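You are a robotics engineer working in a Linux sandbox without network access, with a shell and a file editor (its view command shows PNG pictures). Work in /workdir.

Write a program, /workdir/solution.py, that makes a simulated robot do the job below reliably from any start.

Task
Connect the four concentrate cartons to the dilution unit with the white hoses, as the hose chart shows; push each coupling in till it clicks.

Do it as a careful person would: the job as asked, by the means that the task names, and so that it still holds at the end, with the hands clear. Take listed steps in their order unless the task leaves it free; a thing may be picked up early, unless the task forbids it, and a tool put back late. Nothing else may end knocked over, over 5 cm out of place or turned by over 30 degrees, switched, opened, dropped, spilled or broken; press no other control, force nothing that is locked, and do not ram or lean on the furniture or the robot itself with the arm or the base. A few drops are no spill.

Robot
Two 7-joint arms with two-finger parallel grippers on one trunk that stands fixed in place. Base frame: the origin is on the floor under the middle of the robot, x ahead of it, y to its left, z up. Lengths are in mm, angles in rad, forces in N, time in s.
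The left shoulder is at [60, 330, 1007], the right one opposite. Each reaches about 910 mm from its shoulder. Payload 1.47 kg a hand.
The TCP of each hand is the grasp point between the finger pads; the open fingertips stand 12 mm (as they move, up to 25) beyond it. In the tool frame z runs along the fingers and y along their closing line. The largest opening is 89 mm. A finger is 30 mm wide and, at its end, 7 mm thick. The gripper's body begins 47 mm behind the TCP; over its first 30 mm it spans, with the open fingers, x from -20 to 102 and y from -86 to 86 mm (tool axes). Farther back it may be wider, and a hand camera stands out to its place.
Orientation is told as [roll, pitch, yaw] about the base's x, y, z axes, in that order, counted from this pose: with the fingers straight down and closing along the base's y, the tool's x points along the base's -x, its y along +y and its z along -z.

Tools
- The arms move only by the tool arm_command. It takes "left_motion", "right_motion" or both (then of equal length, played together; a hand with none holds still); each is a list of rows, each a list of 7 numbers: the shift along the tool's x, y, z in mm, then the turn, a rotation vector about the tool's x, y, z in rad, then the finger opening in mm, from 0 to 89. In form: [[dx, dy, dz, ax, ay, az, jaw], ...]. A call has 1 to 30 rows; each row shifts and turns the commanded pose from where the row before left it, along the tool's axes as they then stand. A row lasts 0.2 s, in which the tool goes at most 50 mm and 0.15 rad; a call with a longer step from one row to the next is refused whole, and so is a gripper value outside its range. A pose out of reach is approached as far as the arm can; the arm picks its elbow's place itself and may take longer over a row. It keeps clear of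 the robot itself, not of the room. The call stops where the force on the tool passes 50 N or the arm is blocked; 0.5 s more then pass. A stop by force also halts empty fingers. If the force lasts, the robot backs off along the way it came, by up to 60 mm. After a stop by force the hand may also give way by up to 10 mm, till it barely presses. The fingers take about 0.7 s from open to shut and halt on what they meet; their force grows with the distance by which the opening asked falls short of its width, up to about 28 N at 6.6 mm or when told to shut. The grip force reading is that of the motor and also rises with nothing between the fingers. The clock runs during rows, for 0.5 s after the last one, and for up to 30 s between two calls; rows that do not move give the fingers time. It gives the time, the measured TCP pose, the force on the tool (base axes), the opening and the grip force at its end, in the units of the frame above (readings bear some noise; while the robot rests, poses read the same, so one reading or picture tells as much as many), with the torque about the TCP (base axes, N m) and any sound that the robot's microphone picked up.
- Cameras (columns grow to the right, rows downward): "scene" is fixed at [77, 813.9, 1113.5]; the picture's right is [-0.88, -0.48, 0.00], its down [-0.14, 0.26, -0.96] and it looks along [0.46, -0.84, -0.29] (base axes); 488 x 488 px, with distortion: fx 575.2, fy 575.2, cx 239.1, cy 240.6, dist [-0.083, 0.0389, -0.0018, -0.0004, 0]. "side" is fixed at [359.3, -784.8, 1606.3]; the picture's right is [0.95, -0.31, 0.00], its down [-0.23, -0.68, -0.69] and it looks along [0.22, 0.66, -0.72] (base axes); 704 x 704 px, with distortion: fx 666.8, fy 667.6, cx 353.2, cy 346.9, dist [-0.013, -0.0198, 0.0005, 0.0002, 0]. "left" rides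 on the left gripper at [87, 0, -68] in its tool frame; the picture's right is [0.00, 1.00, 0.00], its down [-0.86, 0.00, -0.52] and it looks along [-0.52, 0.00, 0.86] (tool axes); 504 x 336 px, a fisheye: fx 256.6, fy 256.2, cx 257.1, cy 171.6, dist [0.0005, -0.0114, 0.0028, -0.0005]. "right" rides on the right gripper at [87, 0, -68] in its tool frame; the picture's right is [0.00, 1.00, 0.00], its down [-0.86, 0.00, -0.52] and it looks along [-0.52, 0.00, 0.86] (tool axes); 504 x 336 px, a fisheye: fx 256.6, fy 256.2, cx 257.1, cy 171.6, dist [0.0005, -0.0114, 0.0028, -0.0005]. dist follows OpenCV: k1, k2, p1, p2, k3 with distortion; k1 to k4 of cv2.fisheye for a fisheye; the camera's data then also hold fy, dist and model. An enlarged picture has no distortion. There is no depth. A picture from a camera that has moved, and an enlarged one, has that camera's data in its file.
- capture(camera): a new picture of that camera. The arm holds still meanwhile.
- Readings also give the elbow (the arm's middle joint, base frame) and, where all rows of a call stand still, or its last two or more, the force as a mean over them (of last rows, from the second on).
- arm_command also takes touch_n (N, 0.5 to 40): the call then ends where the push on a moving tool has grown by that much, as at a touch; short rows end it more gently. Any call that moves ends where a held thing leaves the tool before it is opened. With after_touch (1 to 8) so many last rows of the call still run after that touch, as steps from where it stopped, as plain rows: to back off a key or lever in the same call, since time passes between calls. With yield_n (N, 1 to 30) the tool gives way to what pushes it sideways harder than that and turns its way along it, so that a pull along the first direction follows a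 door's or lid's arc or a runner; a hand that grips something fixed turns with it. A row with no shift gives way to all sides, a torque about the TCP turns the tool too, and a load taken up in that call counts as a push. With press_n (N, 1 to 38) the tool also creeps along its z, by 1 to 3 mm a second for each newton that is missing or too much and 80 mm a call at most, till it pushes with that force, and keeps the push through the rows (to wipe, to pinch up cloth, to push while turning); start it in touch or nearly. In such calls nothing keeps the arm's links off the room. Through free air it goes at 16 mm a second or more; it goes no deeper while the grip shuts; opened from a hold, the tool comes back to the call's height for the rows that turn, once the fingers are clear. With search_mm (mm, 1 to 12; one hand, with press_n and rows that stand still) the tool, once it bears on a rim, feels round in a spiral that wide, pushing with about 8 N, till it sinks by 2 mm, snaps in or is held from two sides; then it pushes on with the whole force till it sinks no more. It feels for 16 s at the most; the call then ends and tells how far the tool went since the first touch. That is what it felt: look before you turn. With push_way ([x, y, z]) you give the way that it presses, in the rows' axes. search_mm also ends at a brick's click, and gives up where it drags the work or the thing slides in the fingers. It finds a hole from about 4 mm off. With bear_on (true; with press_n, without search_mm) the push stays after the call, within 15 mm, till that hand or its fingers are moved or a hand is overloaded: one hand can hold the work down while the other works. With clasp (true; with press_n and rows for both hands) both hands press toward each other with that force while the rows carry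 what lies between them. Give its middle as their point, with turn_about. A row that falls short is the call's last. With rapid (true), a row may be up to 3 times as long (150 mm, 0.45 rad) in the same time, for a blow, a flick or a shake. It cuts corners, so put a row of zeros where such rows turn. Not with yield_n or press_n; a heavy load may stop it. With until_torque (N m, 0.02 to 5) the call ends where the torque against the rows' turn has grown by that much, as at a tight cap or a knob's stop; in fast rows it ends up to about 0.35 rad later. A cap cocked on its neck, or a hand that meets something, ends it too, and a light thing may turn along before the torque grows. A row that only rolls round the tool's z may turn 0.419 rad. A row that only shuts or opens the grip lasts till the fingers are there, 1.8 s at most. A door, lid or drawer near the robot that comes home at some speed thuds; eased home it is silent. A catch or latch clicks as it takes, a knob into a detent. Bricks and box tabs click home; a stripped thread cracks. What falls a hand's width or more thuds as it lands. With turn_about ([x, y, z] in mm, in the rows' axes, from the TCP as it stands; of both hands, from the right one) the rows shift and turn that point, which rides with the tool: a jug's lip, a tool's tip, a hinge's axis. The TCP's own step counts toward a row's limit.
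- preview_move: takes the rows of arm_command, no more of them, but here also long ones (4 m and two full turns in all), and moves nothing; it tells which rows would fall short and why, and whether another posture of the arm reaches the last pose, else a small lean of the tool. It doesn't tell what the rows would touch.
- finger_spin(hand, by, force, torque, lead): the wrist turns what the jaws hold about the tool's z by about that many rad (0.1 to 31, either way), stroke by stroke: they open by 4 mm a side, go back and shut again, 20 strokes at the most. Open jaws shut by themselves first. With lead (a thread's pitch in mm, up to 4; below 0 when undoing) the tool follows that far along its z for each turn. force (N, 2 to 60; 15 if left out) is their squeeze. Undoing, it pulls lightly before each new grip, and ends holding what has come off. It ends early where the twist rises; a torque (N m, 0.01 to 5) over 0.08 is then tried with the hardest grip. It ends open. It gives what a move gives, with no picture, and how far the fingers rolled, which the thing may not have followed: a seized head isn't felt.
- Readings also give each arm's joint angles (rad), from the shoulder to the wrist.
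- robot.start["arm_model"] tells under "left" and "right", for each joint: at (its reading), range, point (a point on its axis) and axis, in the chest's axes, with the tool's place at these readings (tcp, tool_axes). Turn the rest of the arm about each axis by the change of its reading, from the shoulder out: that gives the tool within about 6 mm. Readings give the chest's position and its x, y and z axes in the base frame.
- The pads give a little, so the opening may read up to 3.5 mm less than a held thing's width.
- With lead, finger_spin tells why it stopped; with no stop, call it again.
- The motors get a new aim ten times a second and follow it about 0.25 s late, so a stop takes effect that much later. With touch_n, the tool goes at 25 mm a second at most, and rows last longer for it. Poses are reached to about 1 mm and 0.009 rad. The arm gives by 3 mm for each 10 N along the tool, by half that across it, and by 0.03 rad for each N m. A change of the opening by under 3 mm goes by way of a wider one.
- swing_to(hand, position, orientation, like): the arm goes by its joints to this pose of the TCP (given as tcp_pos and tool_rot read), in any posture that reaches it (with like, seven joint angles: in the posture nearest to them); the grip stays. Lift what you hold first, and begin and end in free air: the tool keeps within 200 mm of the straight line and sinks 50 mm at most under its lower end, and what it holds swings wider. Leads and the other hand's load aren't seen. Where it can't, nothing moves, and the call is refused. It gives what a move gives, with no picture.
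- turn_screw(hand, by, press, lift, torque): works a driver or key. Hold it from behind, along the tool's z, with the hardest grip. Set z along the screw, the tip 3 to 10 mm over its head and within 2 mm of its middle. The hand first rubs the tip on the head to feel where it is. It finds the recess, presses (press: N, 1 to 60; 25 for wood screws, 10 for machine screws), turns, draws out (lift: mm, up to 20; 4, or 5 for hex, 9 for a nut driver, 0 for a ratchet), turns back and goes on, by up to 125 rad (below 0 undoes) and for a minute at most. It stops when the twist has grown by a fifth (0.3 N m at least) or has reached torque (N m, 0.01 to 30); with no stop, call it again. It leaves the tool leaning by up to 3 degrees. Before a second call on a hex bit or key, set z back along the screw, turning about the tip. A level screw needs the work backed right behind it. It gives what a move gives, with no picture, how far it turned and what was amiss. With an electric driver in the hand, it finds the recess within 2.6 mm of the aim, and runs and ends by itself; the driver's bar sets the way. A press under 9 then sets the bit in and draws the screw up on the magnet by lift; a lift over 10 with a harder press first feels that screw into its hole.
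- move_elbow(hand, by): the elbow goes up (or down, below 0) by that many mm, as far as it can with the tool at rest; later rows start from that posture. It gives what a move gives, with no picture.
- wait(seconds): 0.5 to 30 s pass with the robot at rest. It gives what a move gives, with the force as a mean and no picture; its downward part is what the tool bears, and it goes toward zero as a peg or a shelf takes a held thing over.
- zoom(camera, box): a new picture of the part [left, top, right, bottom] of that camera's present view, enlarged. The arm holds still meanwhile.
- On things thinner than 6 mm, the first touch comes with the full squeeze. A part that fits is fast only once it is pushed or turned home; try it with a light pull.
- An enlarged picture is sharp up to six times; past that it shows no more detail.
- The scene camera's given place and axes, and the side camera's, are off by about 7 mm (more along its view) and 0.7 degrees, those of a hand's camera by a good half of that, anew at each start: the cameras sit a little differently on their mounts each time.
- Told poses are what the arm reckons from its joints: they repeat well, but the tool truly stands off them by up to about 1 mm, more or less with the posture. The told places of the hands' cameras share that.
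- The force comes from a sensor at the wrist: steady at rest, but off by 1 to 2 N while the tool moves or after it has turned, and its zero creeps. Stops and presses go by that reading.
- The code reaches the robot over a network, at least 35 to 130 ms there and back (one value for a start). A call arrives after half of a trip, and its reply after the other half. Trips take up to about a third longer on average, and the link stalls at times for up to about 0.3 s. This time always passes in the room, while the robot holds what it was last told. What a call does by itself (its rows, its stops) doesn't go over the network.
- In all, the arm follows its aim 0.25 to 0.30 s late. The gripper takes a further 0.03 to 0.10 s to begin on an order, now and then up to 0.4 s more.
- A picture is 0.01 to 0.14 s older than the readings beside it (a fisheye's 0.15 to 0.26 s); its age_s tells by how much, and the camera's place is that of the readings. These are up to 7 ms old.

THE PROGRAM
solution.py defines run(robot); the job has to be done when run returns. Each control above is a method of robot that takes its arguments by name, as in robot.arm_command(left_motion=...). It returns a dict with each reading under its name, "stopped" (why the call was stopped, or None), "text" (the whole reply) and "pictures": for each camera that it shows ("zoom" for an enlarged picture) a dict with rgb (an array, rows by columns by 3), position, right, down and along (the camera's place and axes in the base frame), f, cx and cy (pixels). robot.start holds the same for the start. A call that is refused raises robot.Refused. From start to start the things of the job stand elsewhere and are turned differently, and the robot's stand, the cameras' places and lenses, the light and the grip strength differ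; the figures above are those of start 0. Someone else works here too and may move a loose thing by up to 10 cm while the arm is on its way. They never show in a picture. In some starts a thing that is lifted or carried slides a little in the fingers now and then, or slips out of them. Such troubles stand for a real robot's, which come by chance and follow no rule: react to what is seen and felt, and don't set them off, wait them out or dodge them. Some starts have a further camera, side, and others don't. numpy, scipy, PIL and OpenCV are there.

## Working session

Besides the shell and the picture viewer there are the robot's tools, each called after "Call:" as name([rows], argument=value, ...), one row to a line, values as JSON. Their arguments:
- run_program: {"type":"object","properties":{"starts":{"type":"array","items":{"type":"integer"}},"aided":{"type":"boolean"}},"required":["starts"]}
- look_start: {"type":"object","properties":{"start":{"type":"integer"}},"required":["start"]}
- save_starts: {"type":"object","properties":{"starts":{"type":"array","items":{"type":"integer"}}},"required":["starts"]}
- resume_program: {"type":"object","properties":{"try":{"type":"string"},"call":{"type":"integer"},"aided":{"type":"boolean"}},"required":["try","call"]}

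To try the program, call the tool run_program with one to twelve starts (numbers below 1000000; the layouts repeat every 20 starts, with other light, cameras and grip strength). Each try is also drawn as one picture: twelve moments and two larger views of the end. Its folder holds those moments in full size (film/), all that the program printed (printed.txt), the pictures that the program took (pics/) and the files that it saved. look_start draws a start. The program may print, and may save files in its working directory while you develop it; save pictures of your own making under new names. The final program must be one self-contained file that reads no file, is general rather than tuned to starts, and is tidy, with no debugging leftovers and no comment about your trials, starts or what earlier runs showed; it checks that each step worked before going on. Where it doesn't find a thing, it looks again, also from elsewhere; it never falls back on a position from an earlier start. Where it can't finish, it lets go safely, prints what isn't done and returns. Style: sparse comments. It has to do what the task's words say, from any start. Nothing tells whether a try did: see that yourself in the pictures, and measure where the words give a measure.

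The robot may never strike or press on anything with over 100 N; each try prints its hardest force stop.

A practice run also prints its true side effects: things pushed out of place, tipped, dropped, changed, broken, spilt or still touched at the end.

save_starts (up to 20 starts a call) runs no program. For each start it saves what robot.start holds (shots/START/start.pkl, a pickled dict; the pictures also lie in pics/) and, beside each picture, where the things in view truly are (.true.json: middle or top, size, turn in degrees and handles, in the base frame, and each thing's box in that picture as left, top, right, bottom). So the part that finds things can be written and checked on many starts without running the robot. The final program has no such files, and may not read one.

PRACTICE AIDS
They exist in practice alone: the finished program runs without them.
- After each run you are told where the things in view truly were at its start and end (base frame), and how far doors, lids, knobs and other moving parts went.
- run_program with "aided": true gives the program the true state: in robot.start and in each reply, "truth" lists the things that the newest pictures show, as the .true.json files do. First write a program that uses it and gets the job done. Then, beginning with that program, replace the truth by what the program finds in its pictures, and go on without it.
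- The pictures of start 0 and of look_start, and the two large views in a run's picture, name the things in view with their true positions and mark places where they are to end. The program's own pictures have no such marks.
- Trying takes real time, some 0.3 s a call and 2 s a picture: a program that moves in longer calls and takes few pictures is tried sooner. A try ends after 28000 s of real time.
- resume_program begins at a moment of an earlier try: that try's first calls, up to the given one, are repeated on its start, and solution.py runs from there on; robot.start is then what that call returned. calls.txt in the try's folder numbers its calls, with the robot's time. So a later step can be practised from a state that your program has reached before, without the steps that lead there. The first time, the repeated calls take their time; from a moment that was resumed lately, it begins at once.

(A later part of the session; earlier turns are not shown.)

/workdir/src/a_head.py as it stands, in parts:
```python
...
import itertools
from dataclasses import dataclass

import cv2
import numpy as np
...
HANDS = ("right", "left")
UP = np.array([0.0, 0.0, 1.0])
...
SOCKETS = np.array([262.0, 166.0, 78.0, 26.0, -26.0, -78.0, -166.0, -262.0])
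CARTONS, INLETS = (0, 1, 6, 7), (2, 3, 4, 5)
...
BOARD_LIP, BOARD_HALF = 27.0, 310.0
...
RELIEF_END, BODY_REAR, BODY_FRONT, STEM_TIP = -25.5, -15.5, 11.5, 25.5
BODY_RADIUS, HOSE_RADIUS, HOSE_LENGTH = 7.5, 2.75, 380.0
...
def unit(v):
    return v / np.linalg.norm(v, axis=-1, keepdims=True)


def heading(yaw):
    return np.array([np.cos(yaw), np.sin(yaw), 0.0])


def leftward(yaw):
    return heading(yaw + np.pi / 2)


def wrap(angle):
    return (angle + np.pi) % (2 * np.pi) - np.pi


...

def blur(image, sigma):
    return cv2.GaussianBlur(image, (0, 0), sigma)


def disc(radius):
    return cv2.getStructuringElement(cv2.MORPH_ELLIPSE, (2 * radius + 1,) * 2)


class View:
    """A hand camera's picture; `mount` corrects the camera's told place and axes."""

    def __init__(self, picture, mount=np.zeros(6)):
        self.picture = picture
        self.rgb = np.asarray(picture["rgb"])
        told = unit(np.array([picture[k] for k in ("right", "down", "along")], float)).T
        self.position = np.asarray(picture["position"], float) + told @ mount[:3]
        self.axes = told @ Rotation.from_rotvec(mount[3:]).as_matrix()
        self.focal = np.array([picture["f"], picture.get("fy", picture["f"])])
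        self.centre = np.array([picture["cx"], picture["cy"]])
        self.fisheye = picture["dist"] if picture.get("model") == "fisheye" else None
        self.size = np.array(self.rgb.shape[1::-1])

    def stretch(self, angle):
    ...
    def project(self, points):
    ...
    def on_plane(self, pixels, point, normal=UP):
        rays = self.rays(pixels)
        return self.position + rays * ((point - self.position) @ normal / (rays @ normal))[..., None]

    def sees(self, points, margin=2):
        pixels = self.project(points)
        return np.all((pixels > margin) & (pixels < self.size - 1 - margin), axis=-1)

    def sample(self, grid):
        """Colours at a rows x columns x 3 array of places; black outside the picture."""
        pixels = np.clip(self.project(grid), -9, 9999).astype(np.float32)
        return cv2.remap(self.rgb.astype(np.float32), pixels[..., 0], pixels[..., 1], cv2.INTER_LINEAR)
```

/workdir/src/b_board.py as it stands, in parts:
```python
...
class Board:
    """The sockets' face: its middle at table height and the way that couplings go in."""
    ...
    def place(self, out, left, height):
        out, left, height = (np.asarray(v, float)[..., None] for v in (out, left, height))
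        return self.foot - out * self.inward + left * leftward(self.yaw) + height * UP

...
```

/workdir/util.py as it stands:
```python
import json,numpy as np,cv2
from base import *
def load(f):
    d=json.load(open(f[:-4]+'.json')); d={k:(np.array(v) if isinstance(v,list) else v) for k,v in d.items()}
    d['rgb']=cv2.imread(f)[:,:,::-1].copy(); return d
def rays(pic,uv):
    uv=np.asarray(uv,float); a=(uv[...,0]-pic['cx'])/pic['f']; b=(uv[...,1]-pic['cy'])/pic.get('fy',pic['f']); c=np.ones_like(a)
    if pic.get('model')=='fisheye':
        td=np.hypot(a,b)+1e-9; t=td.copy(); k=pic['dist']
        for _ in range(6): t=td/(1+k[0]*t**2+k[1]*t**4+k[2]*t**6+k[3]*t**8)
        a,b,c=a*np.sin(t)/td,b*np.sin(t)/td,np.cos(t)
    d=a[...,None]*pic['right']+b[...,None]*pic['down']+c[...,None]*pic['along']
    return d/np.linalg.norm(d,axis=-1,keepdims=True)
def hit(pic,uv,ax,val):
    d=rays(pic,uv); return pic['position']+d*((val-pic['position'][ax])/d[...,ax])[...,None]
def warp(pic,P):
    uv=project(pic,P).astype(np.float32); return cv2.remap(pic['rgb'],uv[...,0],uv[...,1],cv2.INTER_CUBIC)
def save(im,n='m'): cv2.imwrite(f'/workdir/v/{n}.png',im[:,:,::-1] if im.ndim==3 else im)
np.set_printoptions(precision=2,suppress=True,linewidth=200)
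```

View /workdir/v/m.png

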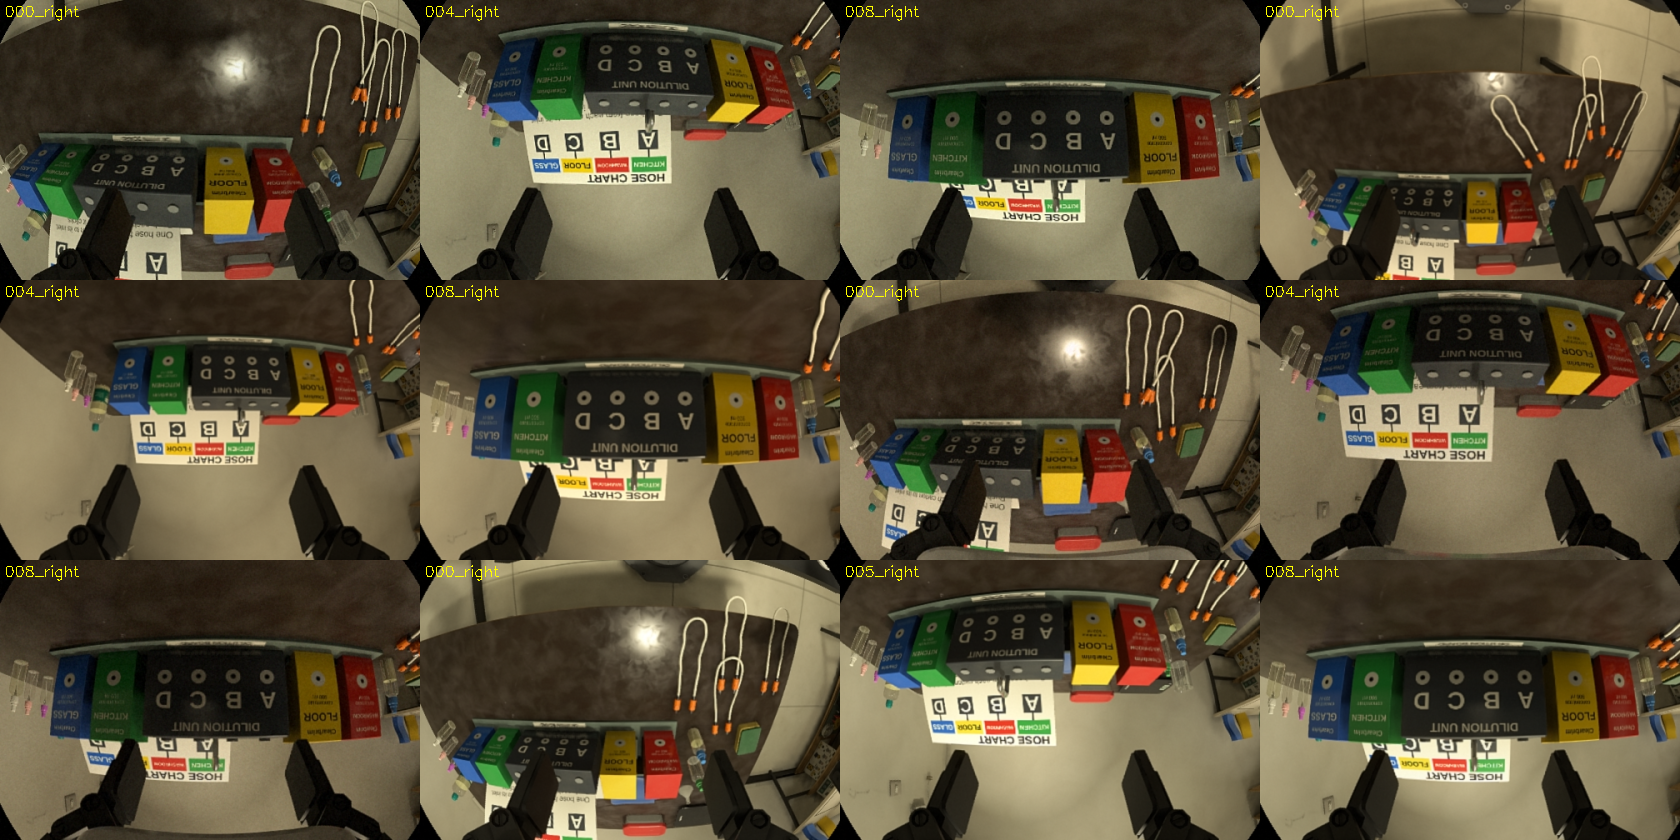

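```bash
cd /workdir; python3 - <<'E'
s=open('src/a_head.py').read()
s=s.replace('''    """A hand camera's picture; `mount` corrects the camera's told place and axes."""

    def __init__(self, picture, mount=np.zeros(6)):
        self.picture = picture
        self.rgb = np.asarray(picture["rgb"])
''','''    """A hand camera's picture; `mount` corrects the camera's told pose, `gain` its colour cast."""

    def __init__(self, picture, mount=np.zeros(6), gain=np.ones(3)):
        self.picture, self.gain = picture, gain
''')
s=s.replace('''        self.size = np.array(self.rgb.shape[1::-1])
''','''        self.size = np.array(np.shape(picture["rgb"])[1::-1])

    @cached_property
    def rgb(self):
        return (np.asarray(self.picture["rgb"]) * self.gain).astype(np.float32)

    @cached_property
    def pale(self):
        """Log brightness that is high only where the picture is whitish."""
        return np.log(blur(self.rgb, 0.6).min(axis=2) + 10)

    @cached_property
    def orange(self):
        red, green, blue = np.moveaxis(blur(self.rgb, 0.7), 2, 0)
        chroma = np.maximum(red - blue, 1e-3)
        hue = (green - blue) / chroma
        return blur(ramp(chroma / (red + 12), 0.33, 0.55) * ramp(hue, 0.1, 0.2) * ramp(hue, 0.72, 0.6), 0.7)

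    def read(self, layer, points):
        return ndimage.map_coordinates(layer, np.moveaxis(self.project(points), -1, 0)[::-1], order=1, mode="nearest")
''')
s=s.replace("self.rgb.astype(np.float32), pixels","self.rgb, pixels")
s=s.replace("from dataclasses import dataclass\n","from dataclasses import dataclass\nfrom functools import cached_property\n")
s=s.replace('''def blur(image''','''def ramp(value, zero, one):
    return np.clip((value - zero) / (one - zero), 0, 1)


def blur(image''')
open('src/a_head.py','w').write(s)
E
cat >> src/b_board.py <<'E'
def white_gain(view, board, rings):
    """Channel gains that make the inlets' white rings grey."""
    turn = np.linspace(0, 2 * np.pi, 24)
    circle = 8 * (np.cos(turn)[:, None] * leftward(board.yaw) + np.sin(turn)[:, None] * UP)
    middles = view.on_plane(list(rings.values()), board.foot, board.inward)
    white = np.median(view.sample(middles[:, None] + circle), axis=(0, 1))
    return white[0] / white


def hue_and_saturation(rgb):
    hsv = cv2.cvtColor(rgb.astype(np.float32), cv2.COLOR_RGB2HSV)
    return np.radians(hsv[..., 0]), hsv[..., 1] * hsv[..., 2] / (hsv[..., 2] + 12)


def read_chart(view, board):
    """(carton, inlet) pairs: the chart's coloured tabs stand in a row over the inlets' letters."""
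    across, height = np.meshgrid(np.arange(-25, 26, 2.0), np.arange(70, 140, 2.0))
    colours = [np.median(view.sample(board.place(0, SOCKETS[i] + across, height)), axis=(0, 1)) for i in CARTONS]
    carton_hues = hue_and_saturation(np.array([colours]))[0][0]
    across, height = np.meshgrid(np.arange(450, -450, -1.5), np.arange(165, 420, 1.5))
    hue, saturation = hue_and_saturation(view.sample(board.place(-90, across, height)))
    offs = np.abs(wrap(hue[..., None] - carton_hues))
    blobs = []
    for k in range(4):
        mask = (saturation > 0.4) & (offs.argmin(axis=2) == k) & (offs[..., k] < 0.45)
        mask = cv2.morphologyEx(mask.astype(np.uint8), cv2.MORPH_CLOSE, disc(4))
        _, _, stats, middles = cv2.connectedComponentsWithStats(mask)
        largest = 1 + np.argsort(-stats[1:, 4])[:5]
        blobs.append([np.r_[middles[i], stats[i, 2]] for i in largest if stats[i, 4] > 80])
    best, least = None, 0.35
    for tabs in map(np.array, itertools.product(*blobs)):
        order = np.argsort(tabs[:, 0])
        gaps = np.diff(tabs[order, :2], axis=0)
        pitch = gaps[:, 0].mean() + 1e-6
        uneven = max(np.abs(gaps - gaps.mean(axis=0)).max(), np.abs(tabs[:, 2] - 0.92 * pitch).max()) / pitch
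        if uneven < least:
            best, least = [(CARTONS[k], inlet) for k, inlet in zip(order, INLETS)], uneven
    return best


E
cat > src/c_hoses.py <<'E'
# ---------------------------------------------------------------- couplings and hoses

@dataclass(eq=False)
class Coupling:
    """A loose coupling; `leg` runs from its relief along the hose to the middle of the bend."""
    middle: np.ndarray
    yaw: float
    score: float
    leg: np.ndarray = None
    mate: "Coupling" = None
    is_right: bool = None

    def along(self, distance):
        return self.middle + np.asarray(distance, float)[..., None] * heading(self.yaw)


def coupling_scores(view, middles, yaws):
    """How well a level coupling at each pose explains the picture, from 0 to about 1."""
    axes = np.stack([np.cos(yaws), np.sin(yaws), np.zeros_like(yaws)], axis=-1)
    sight = unit(middles - view.position)
    sideways = unit(np.cross(axes, sight))
    cosine = np.sum(axes * sight, axis=-1, keepdims=True)
    slant = cosine / np.sqrt(1 - cosine ** 2)

    def read(layer, along, across):
        along = np.broadcast_to(along, (len(middles), np.shape(along)[-1]))
        points = (middles[:, None, None] + along[:, :, None, None] * axes[:, None, None]
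                  + np.array(across, float)[:, None] * sideways[:, None, None])
        return view.read(layer, points).mean(axis=(1, 2))

    # Seen at a slant, the rim of a round part covers what lies beyond it.
    front = BODY_FRONT + 5.7 * np.abs(slant)
    rear = BODY_REAR + np.where(slant > 0, 5.0, 7.0) * slant
    joint = RELIEF_END + np.where(slant > 0, 2.6, 3.7) * slant
    flank, stub = np.arange(-12.0, 4, 3), np.arange(-41.0, -30, 2.5)
    body = read(view.orange, np.arange(-10.0, 10, 3), [-4.5, 0, 4.5])
    sides = read(view.orange, flank, [-6.2, 6.2]) - read(view.orange, flank, [-8.8, 8.8])
    ends = (read(view.orange, front - [0.6, 1.8], [-4, 4]) - read(view.orange, front + [0.6, 1.8], [-4, 4])
            + read(view.orange, rear + [0.6, 1.8], [0]) - read(view.orange, rear - [0.6, 1.8], [0]))
    relief = read(view.pale, joint - [0.7, 2, 4], [-1, 1]) - read(view.pale, joint + [0.7, 2, 4], [-2, 0, 2])
    hose = read(view.pale, stub, [-1.2, 1.2]) - read(view.pale, stub, [-4.5, 4.5])
    return body * (0.2 + 0.2 * sides + 0.1 * ends + 0.25 * np.tanh(relief) + 0.15 * np.tanh(1.5 * hose))


def settle_coupling(view, middle, yaw):
    offsets = np.array(list(itertools.product(range(-2, 3), repeat=3)), float)
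    for size in (0.8, 0.3):
        middles, yaws = middle + size * offsets * [1, 1, 0], yaw + 0.05 * size * offsets[:, 2]
        scores = coupling_scores(view, middles, yaws)
        middle, yaw = middles[scores.argmax()], yaws[scores.argmax()]
    weights = np.exp((scores - scores.max()) / 0.004)
    return Coupling(np.average(middles, 0, weights), wrap(np.average(yaws, 0, weights)), scores.max())


def level_grid(low, high, z, step):
    x, y = np.meshgrid(np.arange(low[0], high[0], step), np.arange(low[1], high[1], step), indexing="ij")
    return np.stack([x, y, np.full_like(x, z)], axis=-1)


def find_couplings(view, board, low, high):
    """The couplings that lie on the table between the corners `low` and `high`."""
    grid = level_grid(low, high, board.table + BODY_RADIUS, 1.5)
    core = ndimage.binary_erosion((view.read(view.orange, grid) > 0.5) & view.sees(grid), iterations=2)
    local = board.local(grid)
    points = grid[core & ((local[..., 0] > 22) | (np.abs(local[..., 1]) > BOARD_HALF))]
    labels, count = ndimage.label(view.orange > 0.5)
    blob = ndimage.map_coordinates(labels, view.project(points).T[::-1], order=0)
    points = points[np.bincount(blob, minlength=count + 1)[blob] < 900]
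    if not len(points):
        return []
    turns = np.arange(48) * np.pi / 24
    scores = np.array([coupling_scores(view, points, np.full(len(points), yaw)) for yaw in turns])
    yaws, scores = turns[scores.argmax(axis=0)], scores.max(axis=0)
    found = []
    while scores.max() > 0.45:
        best = scores.argmax()
        coupling = settle_coupling(view, points[best], yaws[best])
        scores[best] = 0
        scores[cKDTree(coupling.along(np.arange(-14, 13, 2))).query(points)[0] < 10] = 0
        if coupling.score > 0.55:
            found.append(coupling)
    return found


def hose_evidence(view, board, low, high):
    """A function that tells, from 0 to 1, how much places on the table look like a hose's middle."""
    pale = view.read(view.pale, level_grid(low, high, board.table + 4, 1.0))
    thin = ramp(cv2.morphologyEx(pale, cv2.MORPH_TOPHAT, disc(7)), 0.05, 0.5)

    def evidence(points, directions):
        normal = np.stack([-np.sin(directions), np.cos(directions)], axis=-1)

        def at(layer, offset):
            return ndimage.map_coordinates(layer, (points + offset * normal - low[:2]).T, order=1, mode="nearest")

        middle = at(pale, 0)
        ridge = middle - np.maximum(np.minimum(at(pale, 2.6), at(pale, 4)), np.minimum(at(pale, -2.6), at(pale, -4)))
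        groove = np.minimum(at(pale, 5), at(pale, -5)) - 0.5 * (at(pale, 1.5) + at(pale, -1.5))
        lit = ramp(middle, 4.0, 4.4)
        return 0.5 * at(thin, 0) + 0.5 * np.tanh(np.maximum(ridge, 0) / 0.15) + 0.3 * lit * ramp(groove, 0.02, 0.15)

    return evidence


def follow_leg(coupling, evidence, step=5.0):
    """Beam search along half a hose; returns the best paths, their last directions and scores."""
    count = int(round(HOSE_LENGTH / 2 / step))
    turns = np.linspace(-0.5, 0.5, 15)
    paths = coupling.along([RELIEF_END])[None, :, :2]
    directions, scores = np.array([coupling.yaw + np.pi]), np.zeros(1)
    for i in range(count):
        usual, spread = (0.2, 0.45) if i >= count - 7 else (0.0, 0.25)
        parents = np.repeat(np.arange(len(paths)), len(turns))
        turn = np.tile(turns, len(paths))
        directions = directions[parents] + turn
        stride = step * np.stack([np.cos(directions), np.sin(directions)], axis=-1)
        ends = paths[parents, -1] + stride
        scores = (scores[parents] - ((np.abs(turn) - usual) / spread) ** 2
                  + 0.5 * (evidence(ends, directions) + evidence(ends - stride / 2, directions)))
        order = np.argsort(-scores)
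        cells = np.round(np.c_[ends / 1.5, directions / 0.12][order]).astype(np.int64) @ [1, 4096, 4096 ** 2]
        keep = order[np.sort(np.unique(cells, return_index=True)[1])[:600]]
        paths = np.concatenate([paths[parents[keep]], ends[keep, None]], axis=1)
        directions, scores = directions[keep], scores[keep]
    return paths, directions, scores / count


def best_pairing(free, worth):
    """The disjoint pairs among the indices `free` with the largest total worth."""
    if len(free) < 2:
        return 0.0, []
    options = [best_pairing(free[1:], worth)]
    for other in free[1:]:
        if (free[0], other) in worth:
            total, pairs = best_pairing([i for i in free[1:] if i != other], worth)
            options.append((total + worth[free[0], other], pairs + [(free[0], other)]))
    return max(options, key=lambda option: option[0])


def trace_hoses(view, board, couplings, low, high):
    """Gives each coupling its leg and, where two legs meet in a bend, its mate."""
    evidence = hose_evidence(view, board, low - 60, high + 60)
    beams = [follow_leg(coupling, evidence) for coupling in couplings]
    worth, choice = {}, {}
    for i, j in itertools.combinations(range(len(couplings)), 2):
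        (paths_a, ways_a, scores_a), (paths_b, ways_b, scores_b) = beams[i], beams[j]
        gap = np.linalg.norm(paths_a[:, None, -1] - paths_b[None, :, -1], axis=-1)
        kink = np.abs(wrap(ways_a[:, None] - ways_b + np.pi))
        joined = (scores_a[:, None] + scores_b) / 2 - 0.013 * ((gap / 5) ** 2 + (kink / 0.5) ** 2)
        if joined.max() > 0.45:
            worth[i, j], choice[i, j] = joined.max(), np.unravel_index(joined.argmax(), joined.shape)
    picks = {}
    for i, j in best_pairing(list(range(len(couplings))), worth)[1]:
        couplings[i].mate, couplings[j].mate = couplings[j], couplings[i]
        picks[i], picks[j] = choice[i, j]
    for i, coupling in enumerate(couplings):
        path = beams[i][0][picks.get(i, 0)]
        coupling.leg = np.c_[path, np.full(len(path), board.table + HOSE_RADIUS)]
    for coupling in couplings:
        if coupling.mate:
            bend = np.diff(np.r_[coupling.leg[-10:-1], coupling.mate.leg[-2:-11:-1]], axis=0)
            coupling.is_right = bool(np.cross(unit(bend[:-1]), unit(bend[1:]))[:, 2].sum() < 0)


E
cat > t.py <<'E'
from util import save
import pickle,json,time,glob
exec(''.join(open(f).read() for f in sorted(glob.glob('src/[abc]*.py'))))
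ims=[]
for i in (2,6,7,12,13,15,17,18):
    D=pickle.load(open(f'runs/006_start{i}/data.pkl','rb')); b=Board(*D['left_board']); t=time.time()
    G={h:white_gain(View(D[h][1][0],D[h+'_mount']),b,D[h][1][1]) for h in HANDS}
    ch=read_chart(View(D['over'],D['right_mount'],G['right']),b)
    v=View(D['survey'][int(__import__('sys').argv[1])][1],D['left_mount'],G['left'])
    c=b.place([-80,400],[230,690],0); lo,hi=c.min(0),c.max(0)
    C=find_couplings(v,b,lo,hi); trace_hoses(v,b,C,lo,hi)
    T=np.array([t['centre'] for t in json.load(open(f'shots/{i}/pics/000_left.true.json'))['things'] if 'coupl' in t['name']])
    e=np.array([c.middle-T[np.linalg.norm(T-c.middle,axis=1).argmin()] for c in C])
    print(i,G['left'].round(2),ch,len(C),[round(float(c.score),2) for c in C],np.median(e,0)[:2].round(1),e.std(0)[:2].round(1),round(time.time()-t,1))
    im=v.sample(level_grid(lo,lo+[480,460,0],734,1.)[:480,:460]).clip(0,255).astype(np.uint8)
    for k,c in enumerate(C):
        col=[(255,0,0),(0,255,0),(0,128,255),(255,0,255),(0,255,255),(255,255,0),(0,0,255),(128,0,255)][min(k,C.index(c.mate))%8] if c.mate else (0,0,0)
        for p in c.leg: cv2.circle(im,tuple(int(round(x)) for x in (p-lo)[1::-1]),1,col,-1)
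        cv2.line(im,*[tuple(int(round(x)) for x in (p-lo)[1::-1]) for p in c.along([-15,25])],(0,0,255) if c.is_right else (255,255,255),1)
    ims.append(im[::-1,::-1])
save(np.vstack([np.hstack(ims[:4]),np.hstack(ims[4:])]).astype(np.uint8))
E
python3 t.py 1; python3 t.py 0
```

```text
2 [1.   1.14 1.55] [(6, 2), (0, 3), (1, 4), (7, 5)] 5 [0.71, 0.7, 0.7, 0.7, 0.68] [-1.3  1.3] [0.4 1.8] 3.6
6 [1.   1.14 1.52] [(6, 2), (0, 3), (1, 4), (7, 5)] 6 [0.7, 0.71, 0.69, 0.68, 0.63, 0.61] [-2.2  3.1] [1.1 1.7] 4.3
7 [1.   1.09 1.44] [(6, 2), (0, 3), (1, 4), (7, 5)] 9 [0.72, 0.71, 0.69, 0.69, 0.72, 0.69, 0.69, 0.64, 0.63] [-2.3  1.8] [0.9 2.8] 5.3
12 [1.   1.11 1.53] [(6, 2), (0, 3), (1, 4), (7, 5)] 5 [0.71, 0.69, 0.71, 0.69, 0.7] [-1.8  1. ] [0.3 1.9] 2.7
13 [1.   1.12 1.47] [(6, 2), (0, 3), (1, 4), (7, 5)] 9 [0.68, 0.67, 0.68, 0.66, 0.64, 0.66, 0.65, 0.65, 0.64] [ 0.2 -1.7] [1.1 2.5] 6.4
15 [1.   1.05 1.37] [(6, 2), (0, 3), (1, 4), (7, 5)] 5 [0.73, 0.71, 0.71, 0.71, 0.71] [1.1 4.9] [0.7 2.1] 4.1
17 [1.   1.08 1.44] [(6, 2), (0, 3), (1, 4), (7, 5)] 7 [0.72, 0.72, 0.7, 0.71, 0.63, 0.61, 0.57] [-1.9  0.3] [0.5 2.3] 4.7
18 [1.   1.12 1.44] [(6, 2), (0, 3), (1, 4), (7, 5)] 7 [0.67, 0.68, 0.65, 0.66, 0.66, 0.65, 0.65] [0.5 0.6] [0.6 2.9] 4.8
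2 [1.   1.14 1.55] [(6, 2), (0, 3), (1, 4), (7, 5)] 8 [0.71, 0.71, 0.7, 0.7, 0.67, 0.64, 0.61, 0.6] [-2.   2.7] [0.5 2.2] 4.5
6 [1.   1.14 1.52] [(6, 2), (0, 3), (1, 4), (7, 5)] 9 [0.69, 0.71, 0.69, 0.7, 0.66, 0.64, 0.68, 0.63, 0.58] [-3.3 -0.4] [0.6 3.6] 4.7
7 [1.   1.09 1.44] [(6, 2), (0, 3), (1, 4), (7, 5)] 9 [0.71, 0.7, 0.7, 0.67, 0.67, 0.65, 0.64, 0.59, 0.67] [-4.7  0.2] [0.8 2.5] 4.9
12 [1.   1.11 1.53] [(6, 2), (0, 3), (1, 4), (7, 5)] 9 [0.71, 0.7, 0.7, 0.71, 0.7, 0.68, 0.68, 0.57, 0.59] [-3.   1.6] [1.  2.9] 4.6
13 [1.   1.12 1.47] [(6, 2), (0, 3), (1, 4), (7, 5)] 5 [0.73, 0.67, 0.66, 0.67, 0.65] [-0.  -3.2] [0.7 1.7] 2.2
15 [1.   1.05 1.37] [(6, 2), (0, 3), (1, 4), (7, 5)] 5 [0.73, 0.72, 0.7, 0.7, 0.61] [1.4 2.2] [0.9 2.2] 2.6
17 [1.   1.08 1.44] [(6, 2), (0, 3), (1, 4), (7, 5)] 5 [0.71, 0.71, 0.7, 0.7, 0.64] [-0.7 -1.5] [0.3 1.6] 2.4
18 [1.   1.12 1.44] [(6, 2), (0, 3), (1, 4), (7, 5)] 9 [0.69, 0.68, 0.68, 0.68, 0.67, 0.67, 0.63, 0.67, 0.67] [-1.2  0.9] [0.9 3.3] 4.7
```

View /workdir/v/m.png

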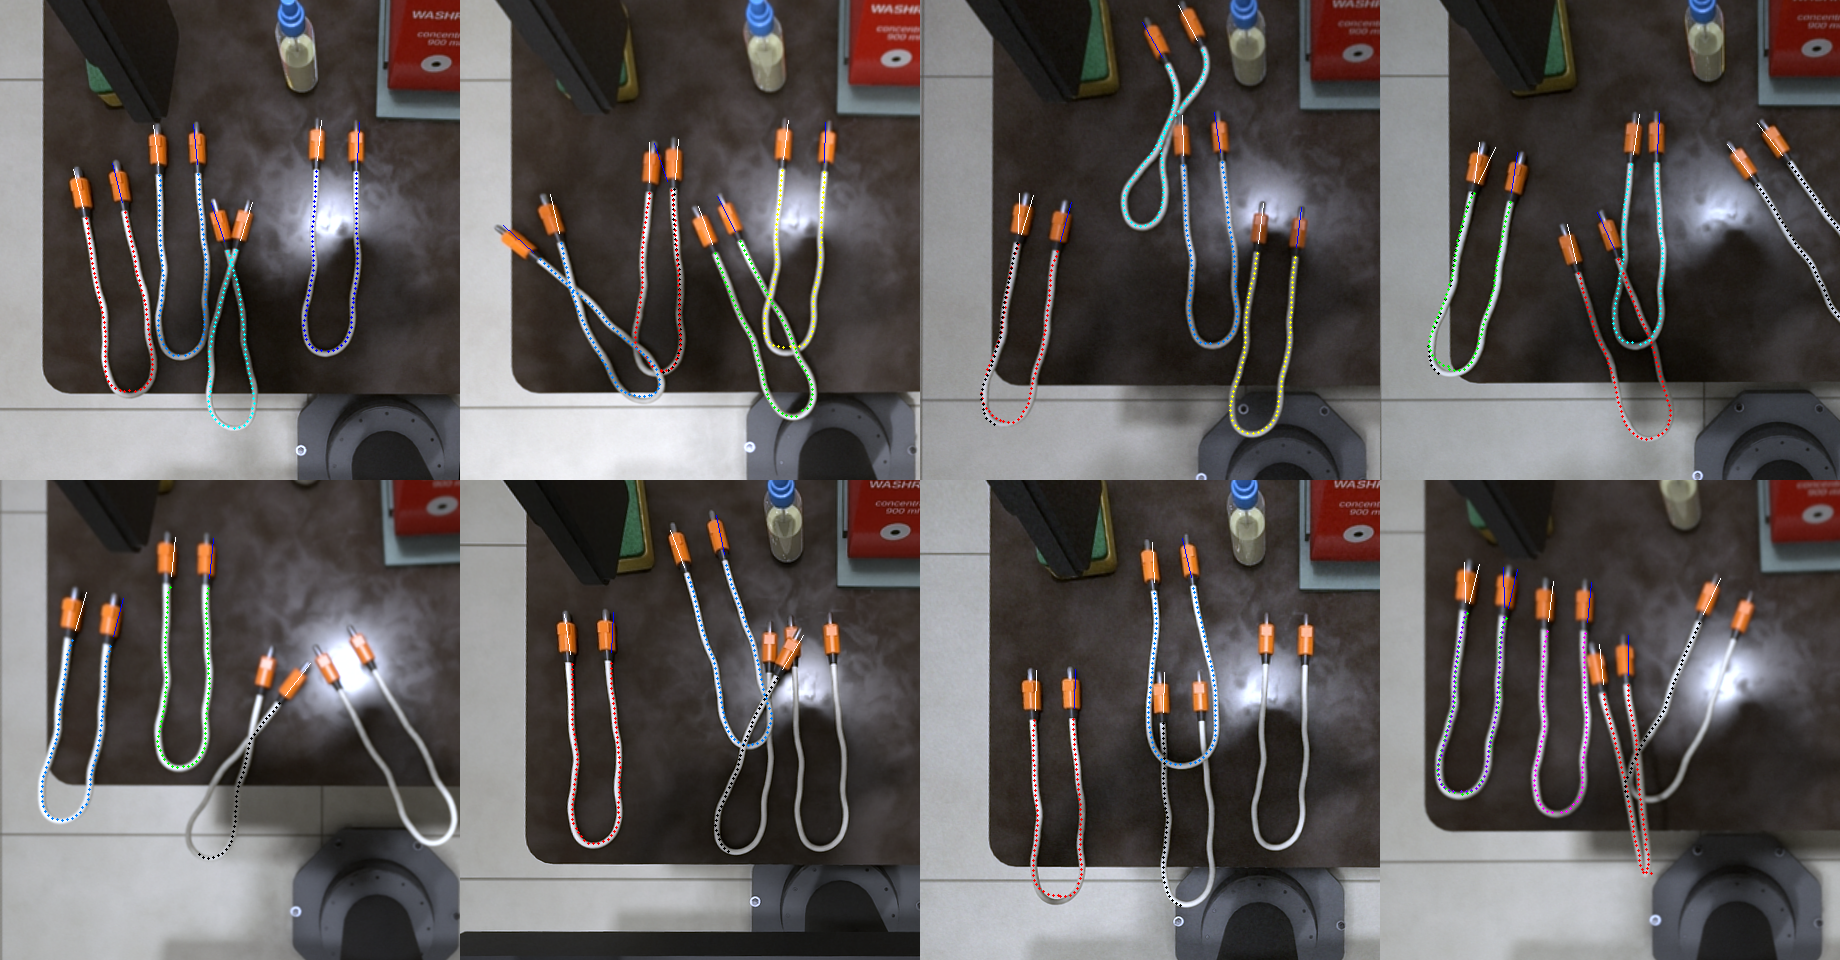

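```bash
cd /workdir; cat > t2.py <<'E'
from util import save
import pickle,json,time,glob
exec(''.join(open(f).read() for f in sorted(glob.glob('src/[abc]*.py'))))
ims=[]
for i in (6,7,13,15,17):
    D=pickle.load(open(f'runs/006_start{i}/data.pkl','rb')); b=Board(*D['left_board']); t=time.time()
    G={h:white_gain(View(D[h][1][0],D[h+'_mount']),b,D[h][1][1]) for h in HANDS}
    v=View(D['survey'][0][1],D['left_mount'],G['left']); raw=View(D['survey'][0][1],D['left_mount'])
    T=np.array([t['centre'] for t in json.load(open(f'shots/{i}/pics/000_left.true.json'))['things'] if 'coupl' in t['name']])
    print(i,G['left'].round(2),raw.sample(T[None])[0,[0,3,6,7]].astype(int).tolist(),'red',raw.sample(b.place(0,[[240,280]],80))[0,0].astype(int),'tab',raw.sample(b.place(200,[[260,600]],0))[0].astype(int).tolist(), 'yel',View(D['over'],D['right_mount']).sample(b.place([[0,-30]],166,[[20,158]]))[0].astype(int).tolist())
    o,l=np.meshgrid(np.arange(0,200,1.),np.arange(630,260,-1.),indexing='ij'); P=b.place(o,l,7)
    ims.append(np.vstack([v.sample(P).clip(0,255),np.repeat(v.read(v.orange,P)[...,None]*255,3,2)]))
save(np.hstack(ims).astype(np.uint8))
E
python3 t2.py
```

```text
6 [1.   1.14 1.52] [[206, 89, 10], [238, 118, 47], [255, 147, 71], [255, 152, 78]] red [145  24   9] tab [[69, 54, 40], [48, 35, 23]] yel [[130, 105, 1], [246, 210, 47]]
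7 [1.   1.09 1.44] [[216, 108, 32], [212, 107, 37], [186, 115, 73], [175, 105, 63]] red [89 12  3] tab [[48, 41, 30], [141, 130, 101]] yel [[80, 63, 0], [217, 178, 33]]
13 [1.   1.12 1.47] [[236, 115, 33], [241, 119, 37], [255, 198, 141], [255, 197, 140]] red [97 17  7] tab [[65, 52, 39], [49, 37, 25]] yel [[80, 60, 1], [243, 204, 56]]
15 [1.   1.05 1.37] [[194, 87, 6], [228, 113, 22], [248, 160, 93], [227, 119, 30]] red [100  18   7] tab [[58, 51, 39], [50, 40, 26]] yel [[85, 63, 1], [220, 176, 37]]
17 [1.   1.08 1.44] [[215, 110, 32], [254, 201, 136], [255, 176, 107], [249, 163, 90]] red [105  19   7] tab [[55, 47, 34], [49, 38, 26]] yel [[68, 53, 2], [252, 220, 64]]
```

View /workdir/v/m.png

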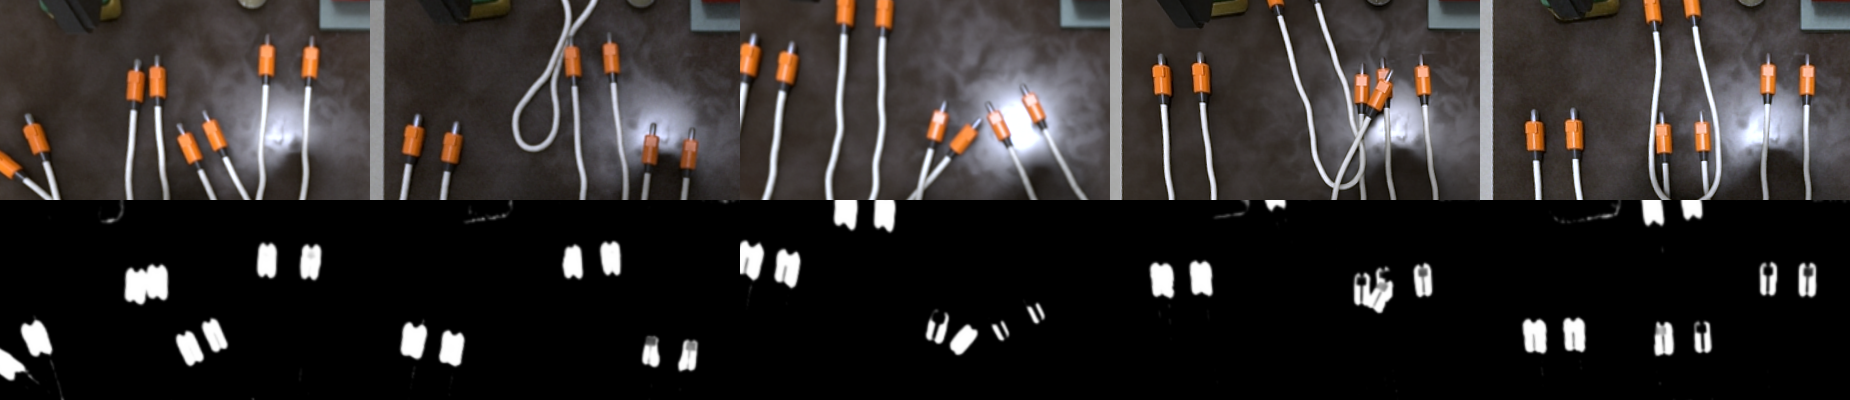

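```bash
cd /workdir; python3 - <<'E'
s=open('src/a_head.py').read()
a=s.index("        red, green, blue = np.moveaxis"); b=s.index("    def read(self")
s=s[:a]+'''        """From 0 to 1, how far each pixel shows a coupling's colour, in shade or highlight."""
        red, green, blue = np.moveaxis(blur(self.rgb, 0.8), 2, 0)
        blue = blue / np.sqrt(self.gain[2])
        hue = (green - blue) / np.maximum(red - blue, 1e-3)
        chroma = (red - green) * ramp(hue, 0.17, 0.26) * ramp(hue, 0.78, 0.68)
        nearby = np.maximum(cv2.dilate(chroma, disc(9)), 32)
        return ramp(chroma * (1 + 1.5 * ramp(green, 150, 210)) / nearby, 0.25, 0.7)

'''+s[b:]
open('src/a_head.py','w').write(s)
s=open('src/c_hoses.py').read()
s=s.replace('''(view.read(view.orange, grid) > 0.5) & view.sees(grid), iterations=2)''','''(view.read(view.orange, grid) > 0.3) & view.sees(grid), iterations=2)''').replace("view.orange > 0.5","view.orange > 0.3")
open('src/c_hoses.py','w').write(s)
E
python3 t.py 1; python3 t.py 0;  python3 t2.py >/dev/null
```

```text
2 [1.   1.14 1.55] [(6, 2), (0, 3), (1, 4), (7, 5)] 6 [0.82, 0.81, 0.81, 0.8, 0.79, 0.72] [-0.5 -1.1] [0.4 0.4] 2.3
6 [1.   1.14 1.52] [(6, 2), (0, 3), (1, 4), (7, 5)] 6 [0.81, 0.81, 0.82, 0.79, 0.8, 0.78] [-1.5  1.9] [0.3 0.3] 2.3
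7 [1.   1.09 1.44] [(6, 2), (0, 3), (1, 4), (7, 5)] 8 [0.83, 0.83, 0.82, 0.82, 0.8, 0.83, 0.81, 0.8] [-1.6 -0.3] [0.3 0.3] 3.2
12 [1.   1.11 1.53] [(6, 2), (0, 3), (1, 4), (7, 5)] 6 [0.82, 0.83, 0.82, 0.82, 0.83, 0.75] [-0.7  0.1] [0.3 0.3] 2.3
13 [1.   1.12 1.47] [(6, 2), (0, 3), (1, 4), (7, 5)] 8 [0.78, 0.77, 0.75, 0.74, 0.74, 0.76, 0.75, 0.74] [1.  0.5] [0.4 0.4] 3.4
15 [1.   1.05 1.37] [(6, 2), (0, 3), (1, 4), (7, 5)] 5 [0.85, 0.85, 0.85, 0.83, 0.85] [1.5 2.9] [0.7 0.4] 2.0
17 [1.   1.08 1.44] [(6, 2), (0, 3), (1, 4), (7, 5)] 6 [0.84, 0.85, 0.84, 0.83, 0.83, 0.8] [-1.  -1.3] [0.4 0.4] 2.5
18 [1.   1.12 1.44] [(6, 2), (0, 3), (1, 4), (7, 5)] 7 [0.77, 0.75, 0.75, 0.75, 0.73, 0.75, 0.71] [0.5 2.6] [0.7 0.5] 2.8
2 [1.   1.14 1.55] [(6, 2), (0, 3), (1, 4), (7, 5)] 8 [0.83, 0.83, 0.83, 0.82, 0.8, 0.78, 0.76, 0.77] [-1.   0.5] [0.3 0.3] 3.4
6 [1.   1.14 1.52] [(6, 2), (0, 3), (1, 4), (7, 5)] 8 [0.8, 0.8, 0.78, 0.78, 0.78, 0.75, 0.73, 0.72] [-3.3  2. ] [0.5 0.7] 3.3
7 [1.   1.09 1.44] [(6, 2), (0, 3), (1, 4), (7, 5)] 8 [0.84, 0.82, 0.83, 0.83, 0.79, 0.77, 0.79, 0.78] [-3.7  0. ] [0.3 0.4] 3.2
12 [1.   1.11 1.53] [(6, 2), (0, 3), (1, 4), (7, 5)] 8 [0.84, 0.82, 0.82, 0.8, 0.79, 0.8, 0.82, 0.8] [-1.8  1.2] [0.3 0.9] 3.3
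13 [1.   1.12 1.47] [(6, 2), (0, 3), (1, 4), (7, 5)] 8 [0.79, 0.78, 0.79, 0.75, 0.75, 0.75, 0.65, 0.65] [1.5 0.7] [0.6 0.6] 4.6
15 [1.   1.05 1.37] [(6, 2), (0, 3), (1, 4), (7, 5)] 7 [0.86, 0.86, 0.84, 0.84, 0.78, 0.7, 0.72] [1.2 2.9] [1.  0.5] 2.8
17 [1.   1.08 1.44] [(6, 2), (0, 3), (1, 4), (7, 5)] 8 [0.81, 0.86, 0.84, 0.81, 0.84, 0.82, 0.79, 0.69] [-0.2 -0.6] [0.2 0.7] 3.6
18 [1.   1.12 1.44] [(6, 2), (0, 3), (1, 4), (7, 5)] 8 [0.77, 0.76, 0.76, 0.77, 0.75, 0.76, 0.72, 0.67] [0.  3.7] [0.6 0.7] 3.3
```

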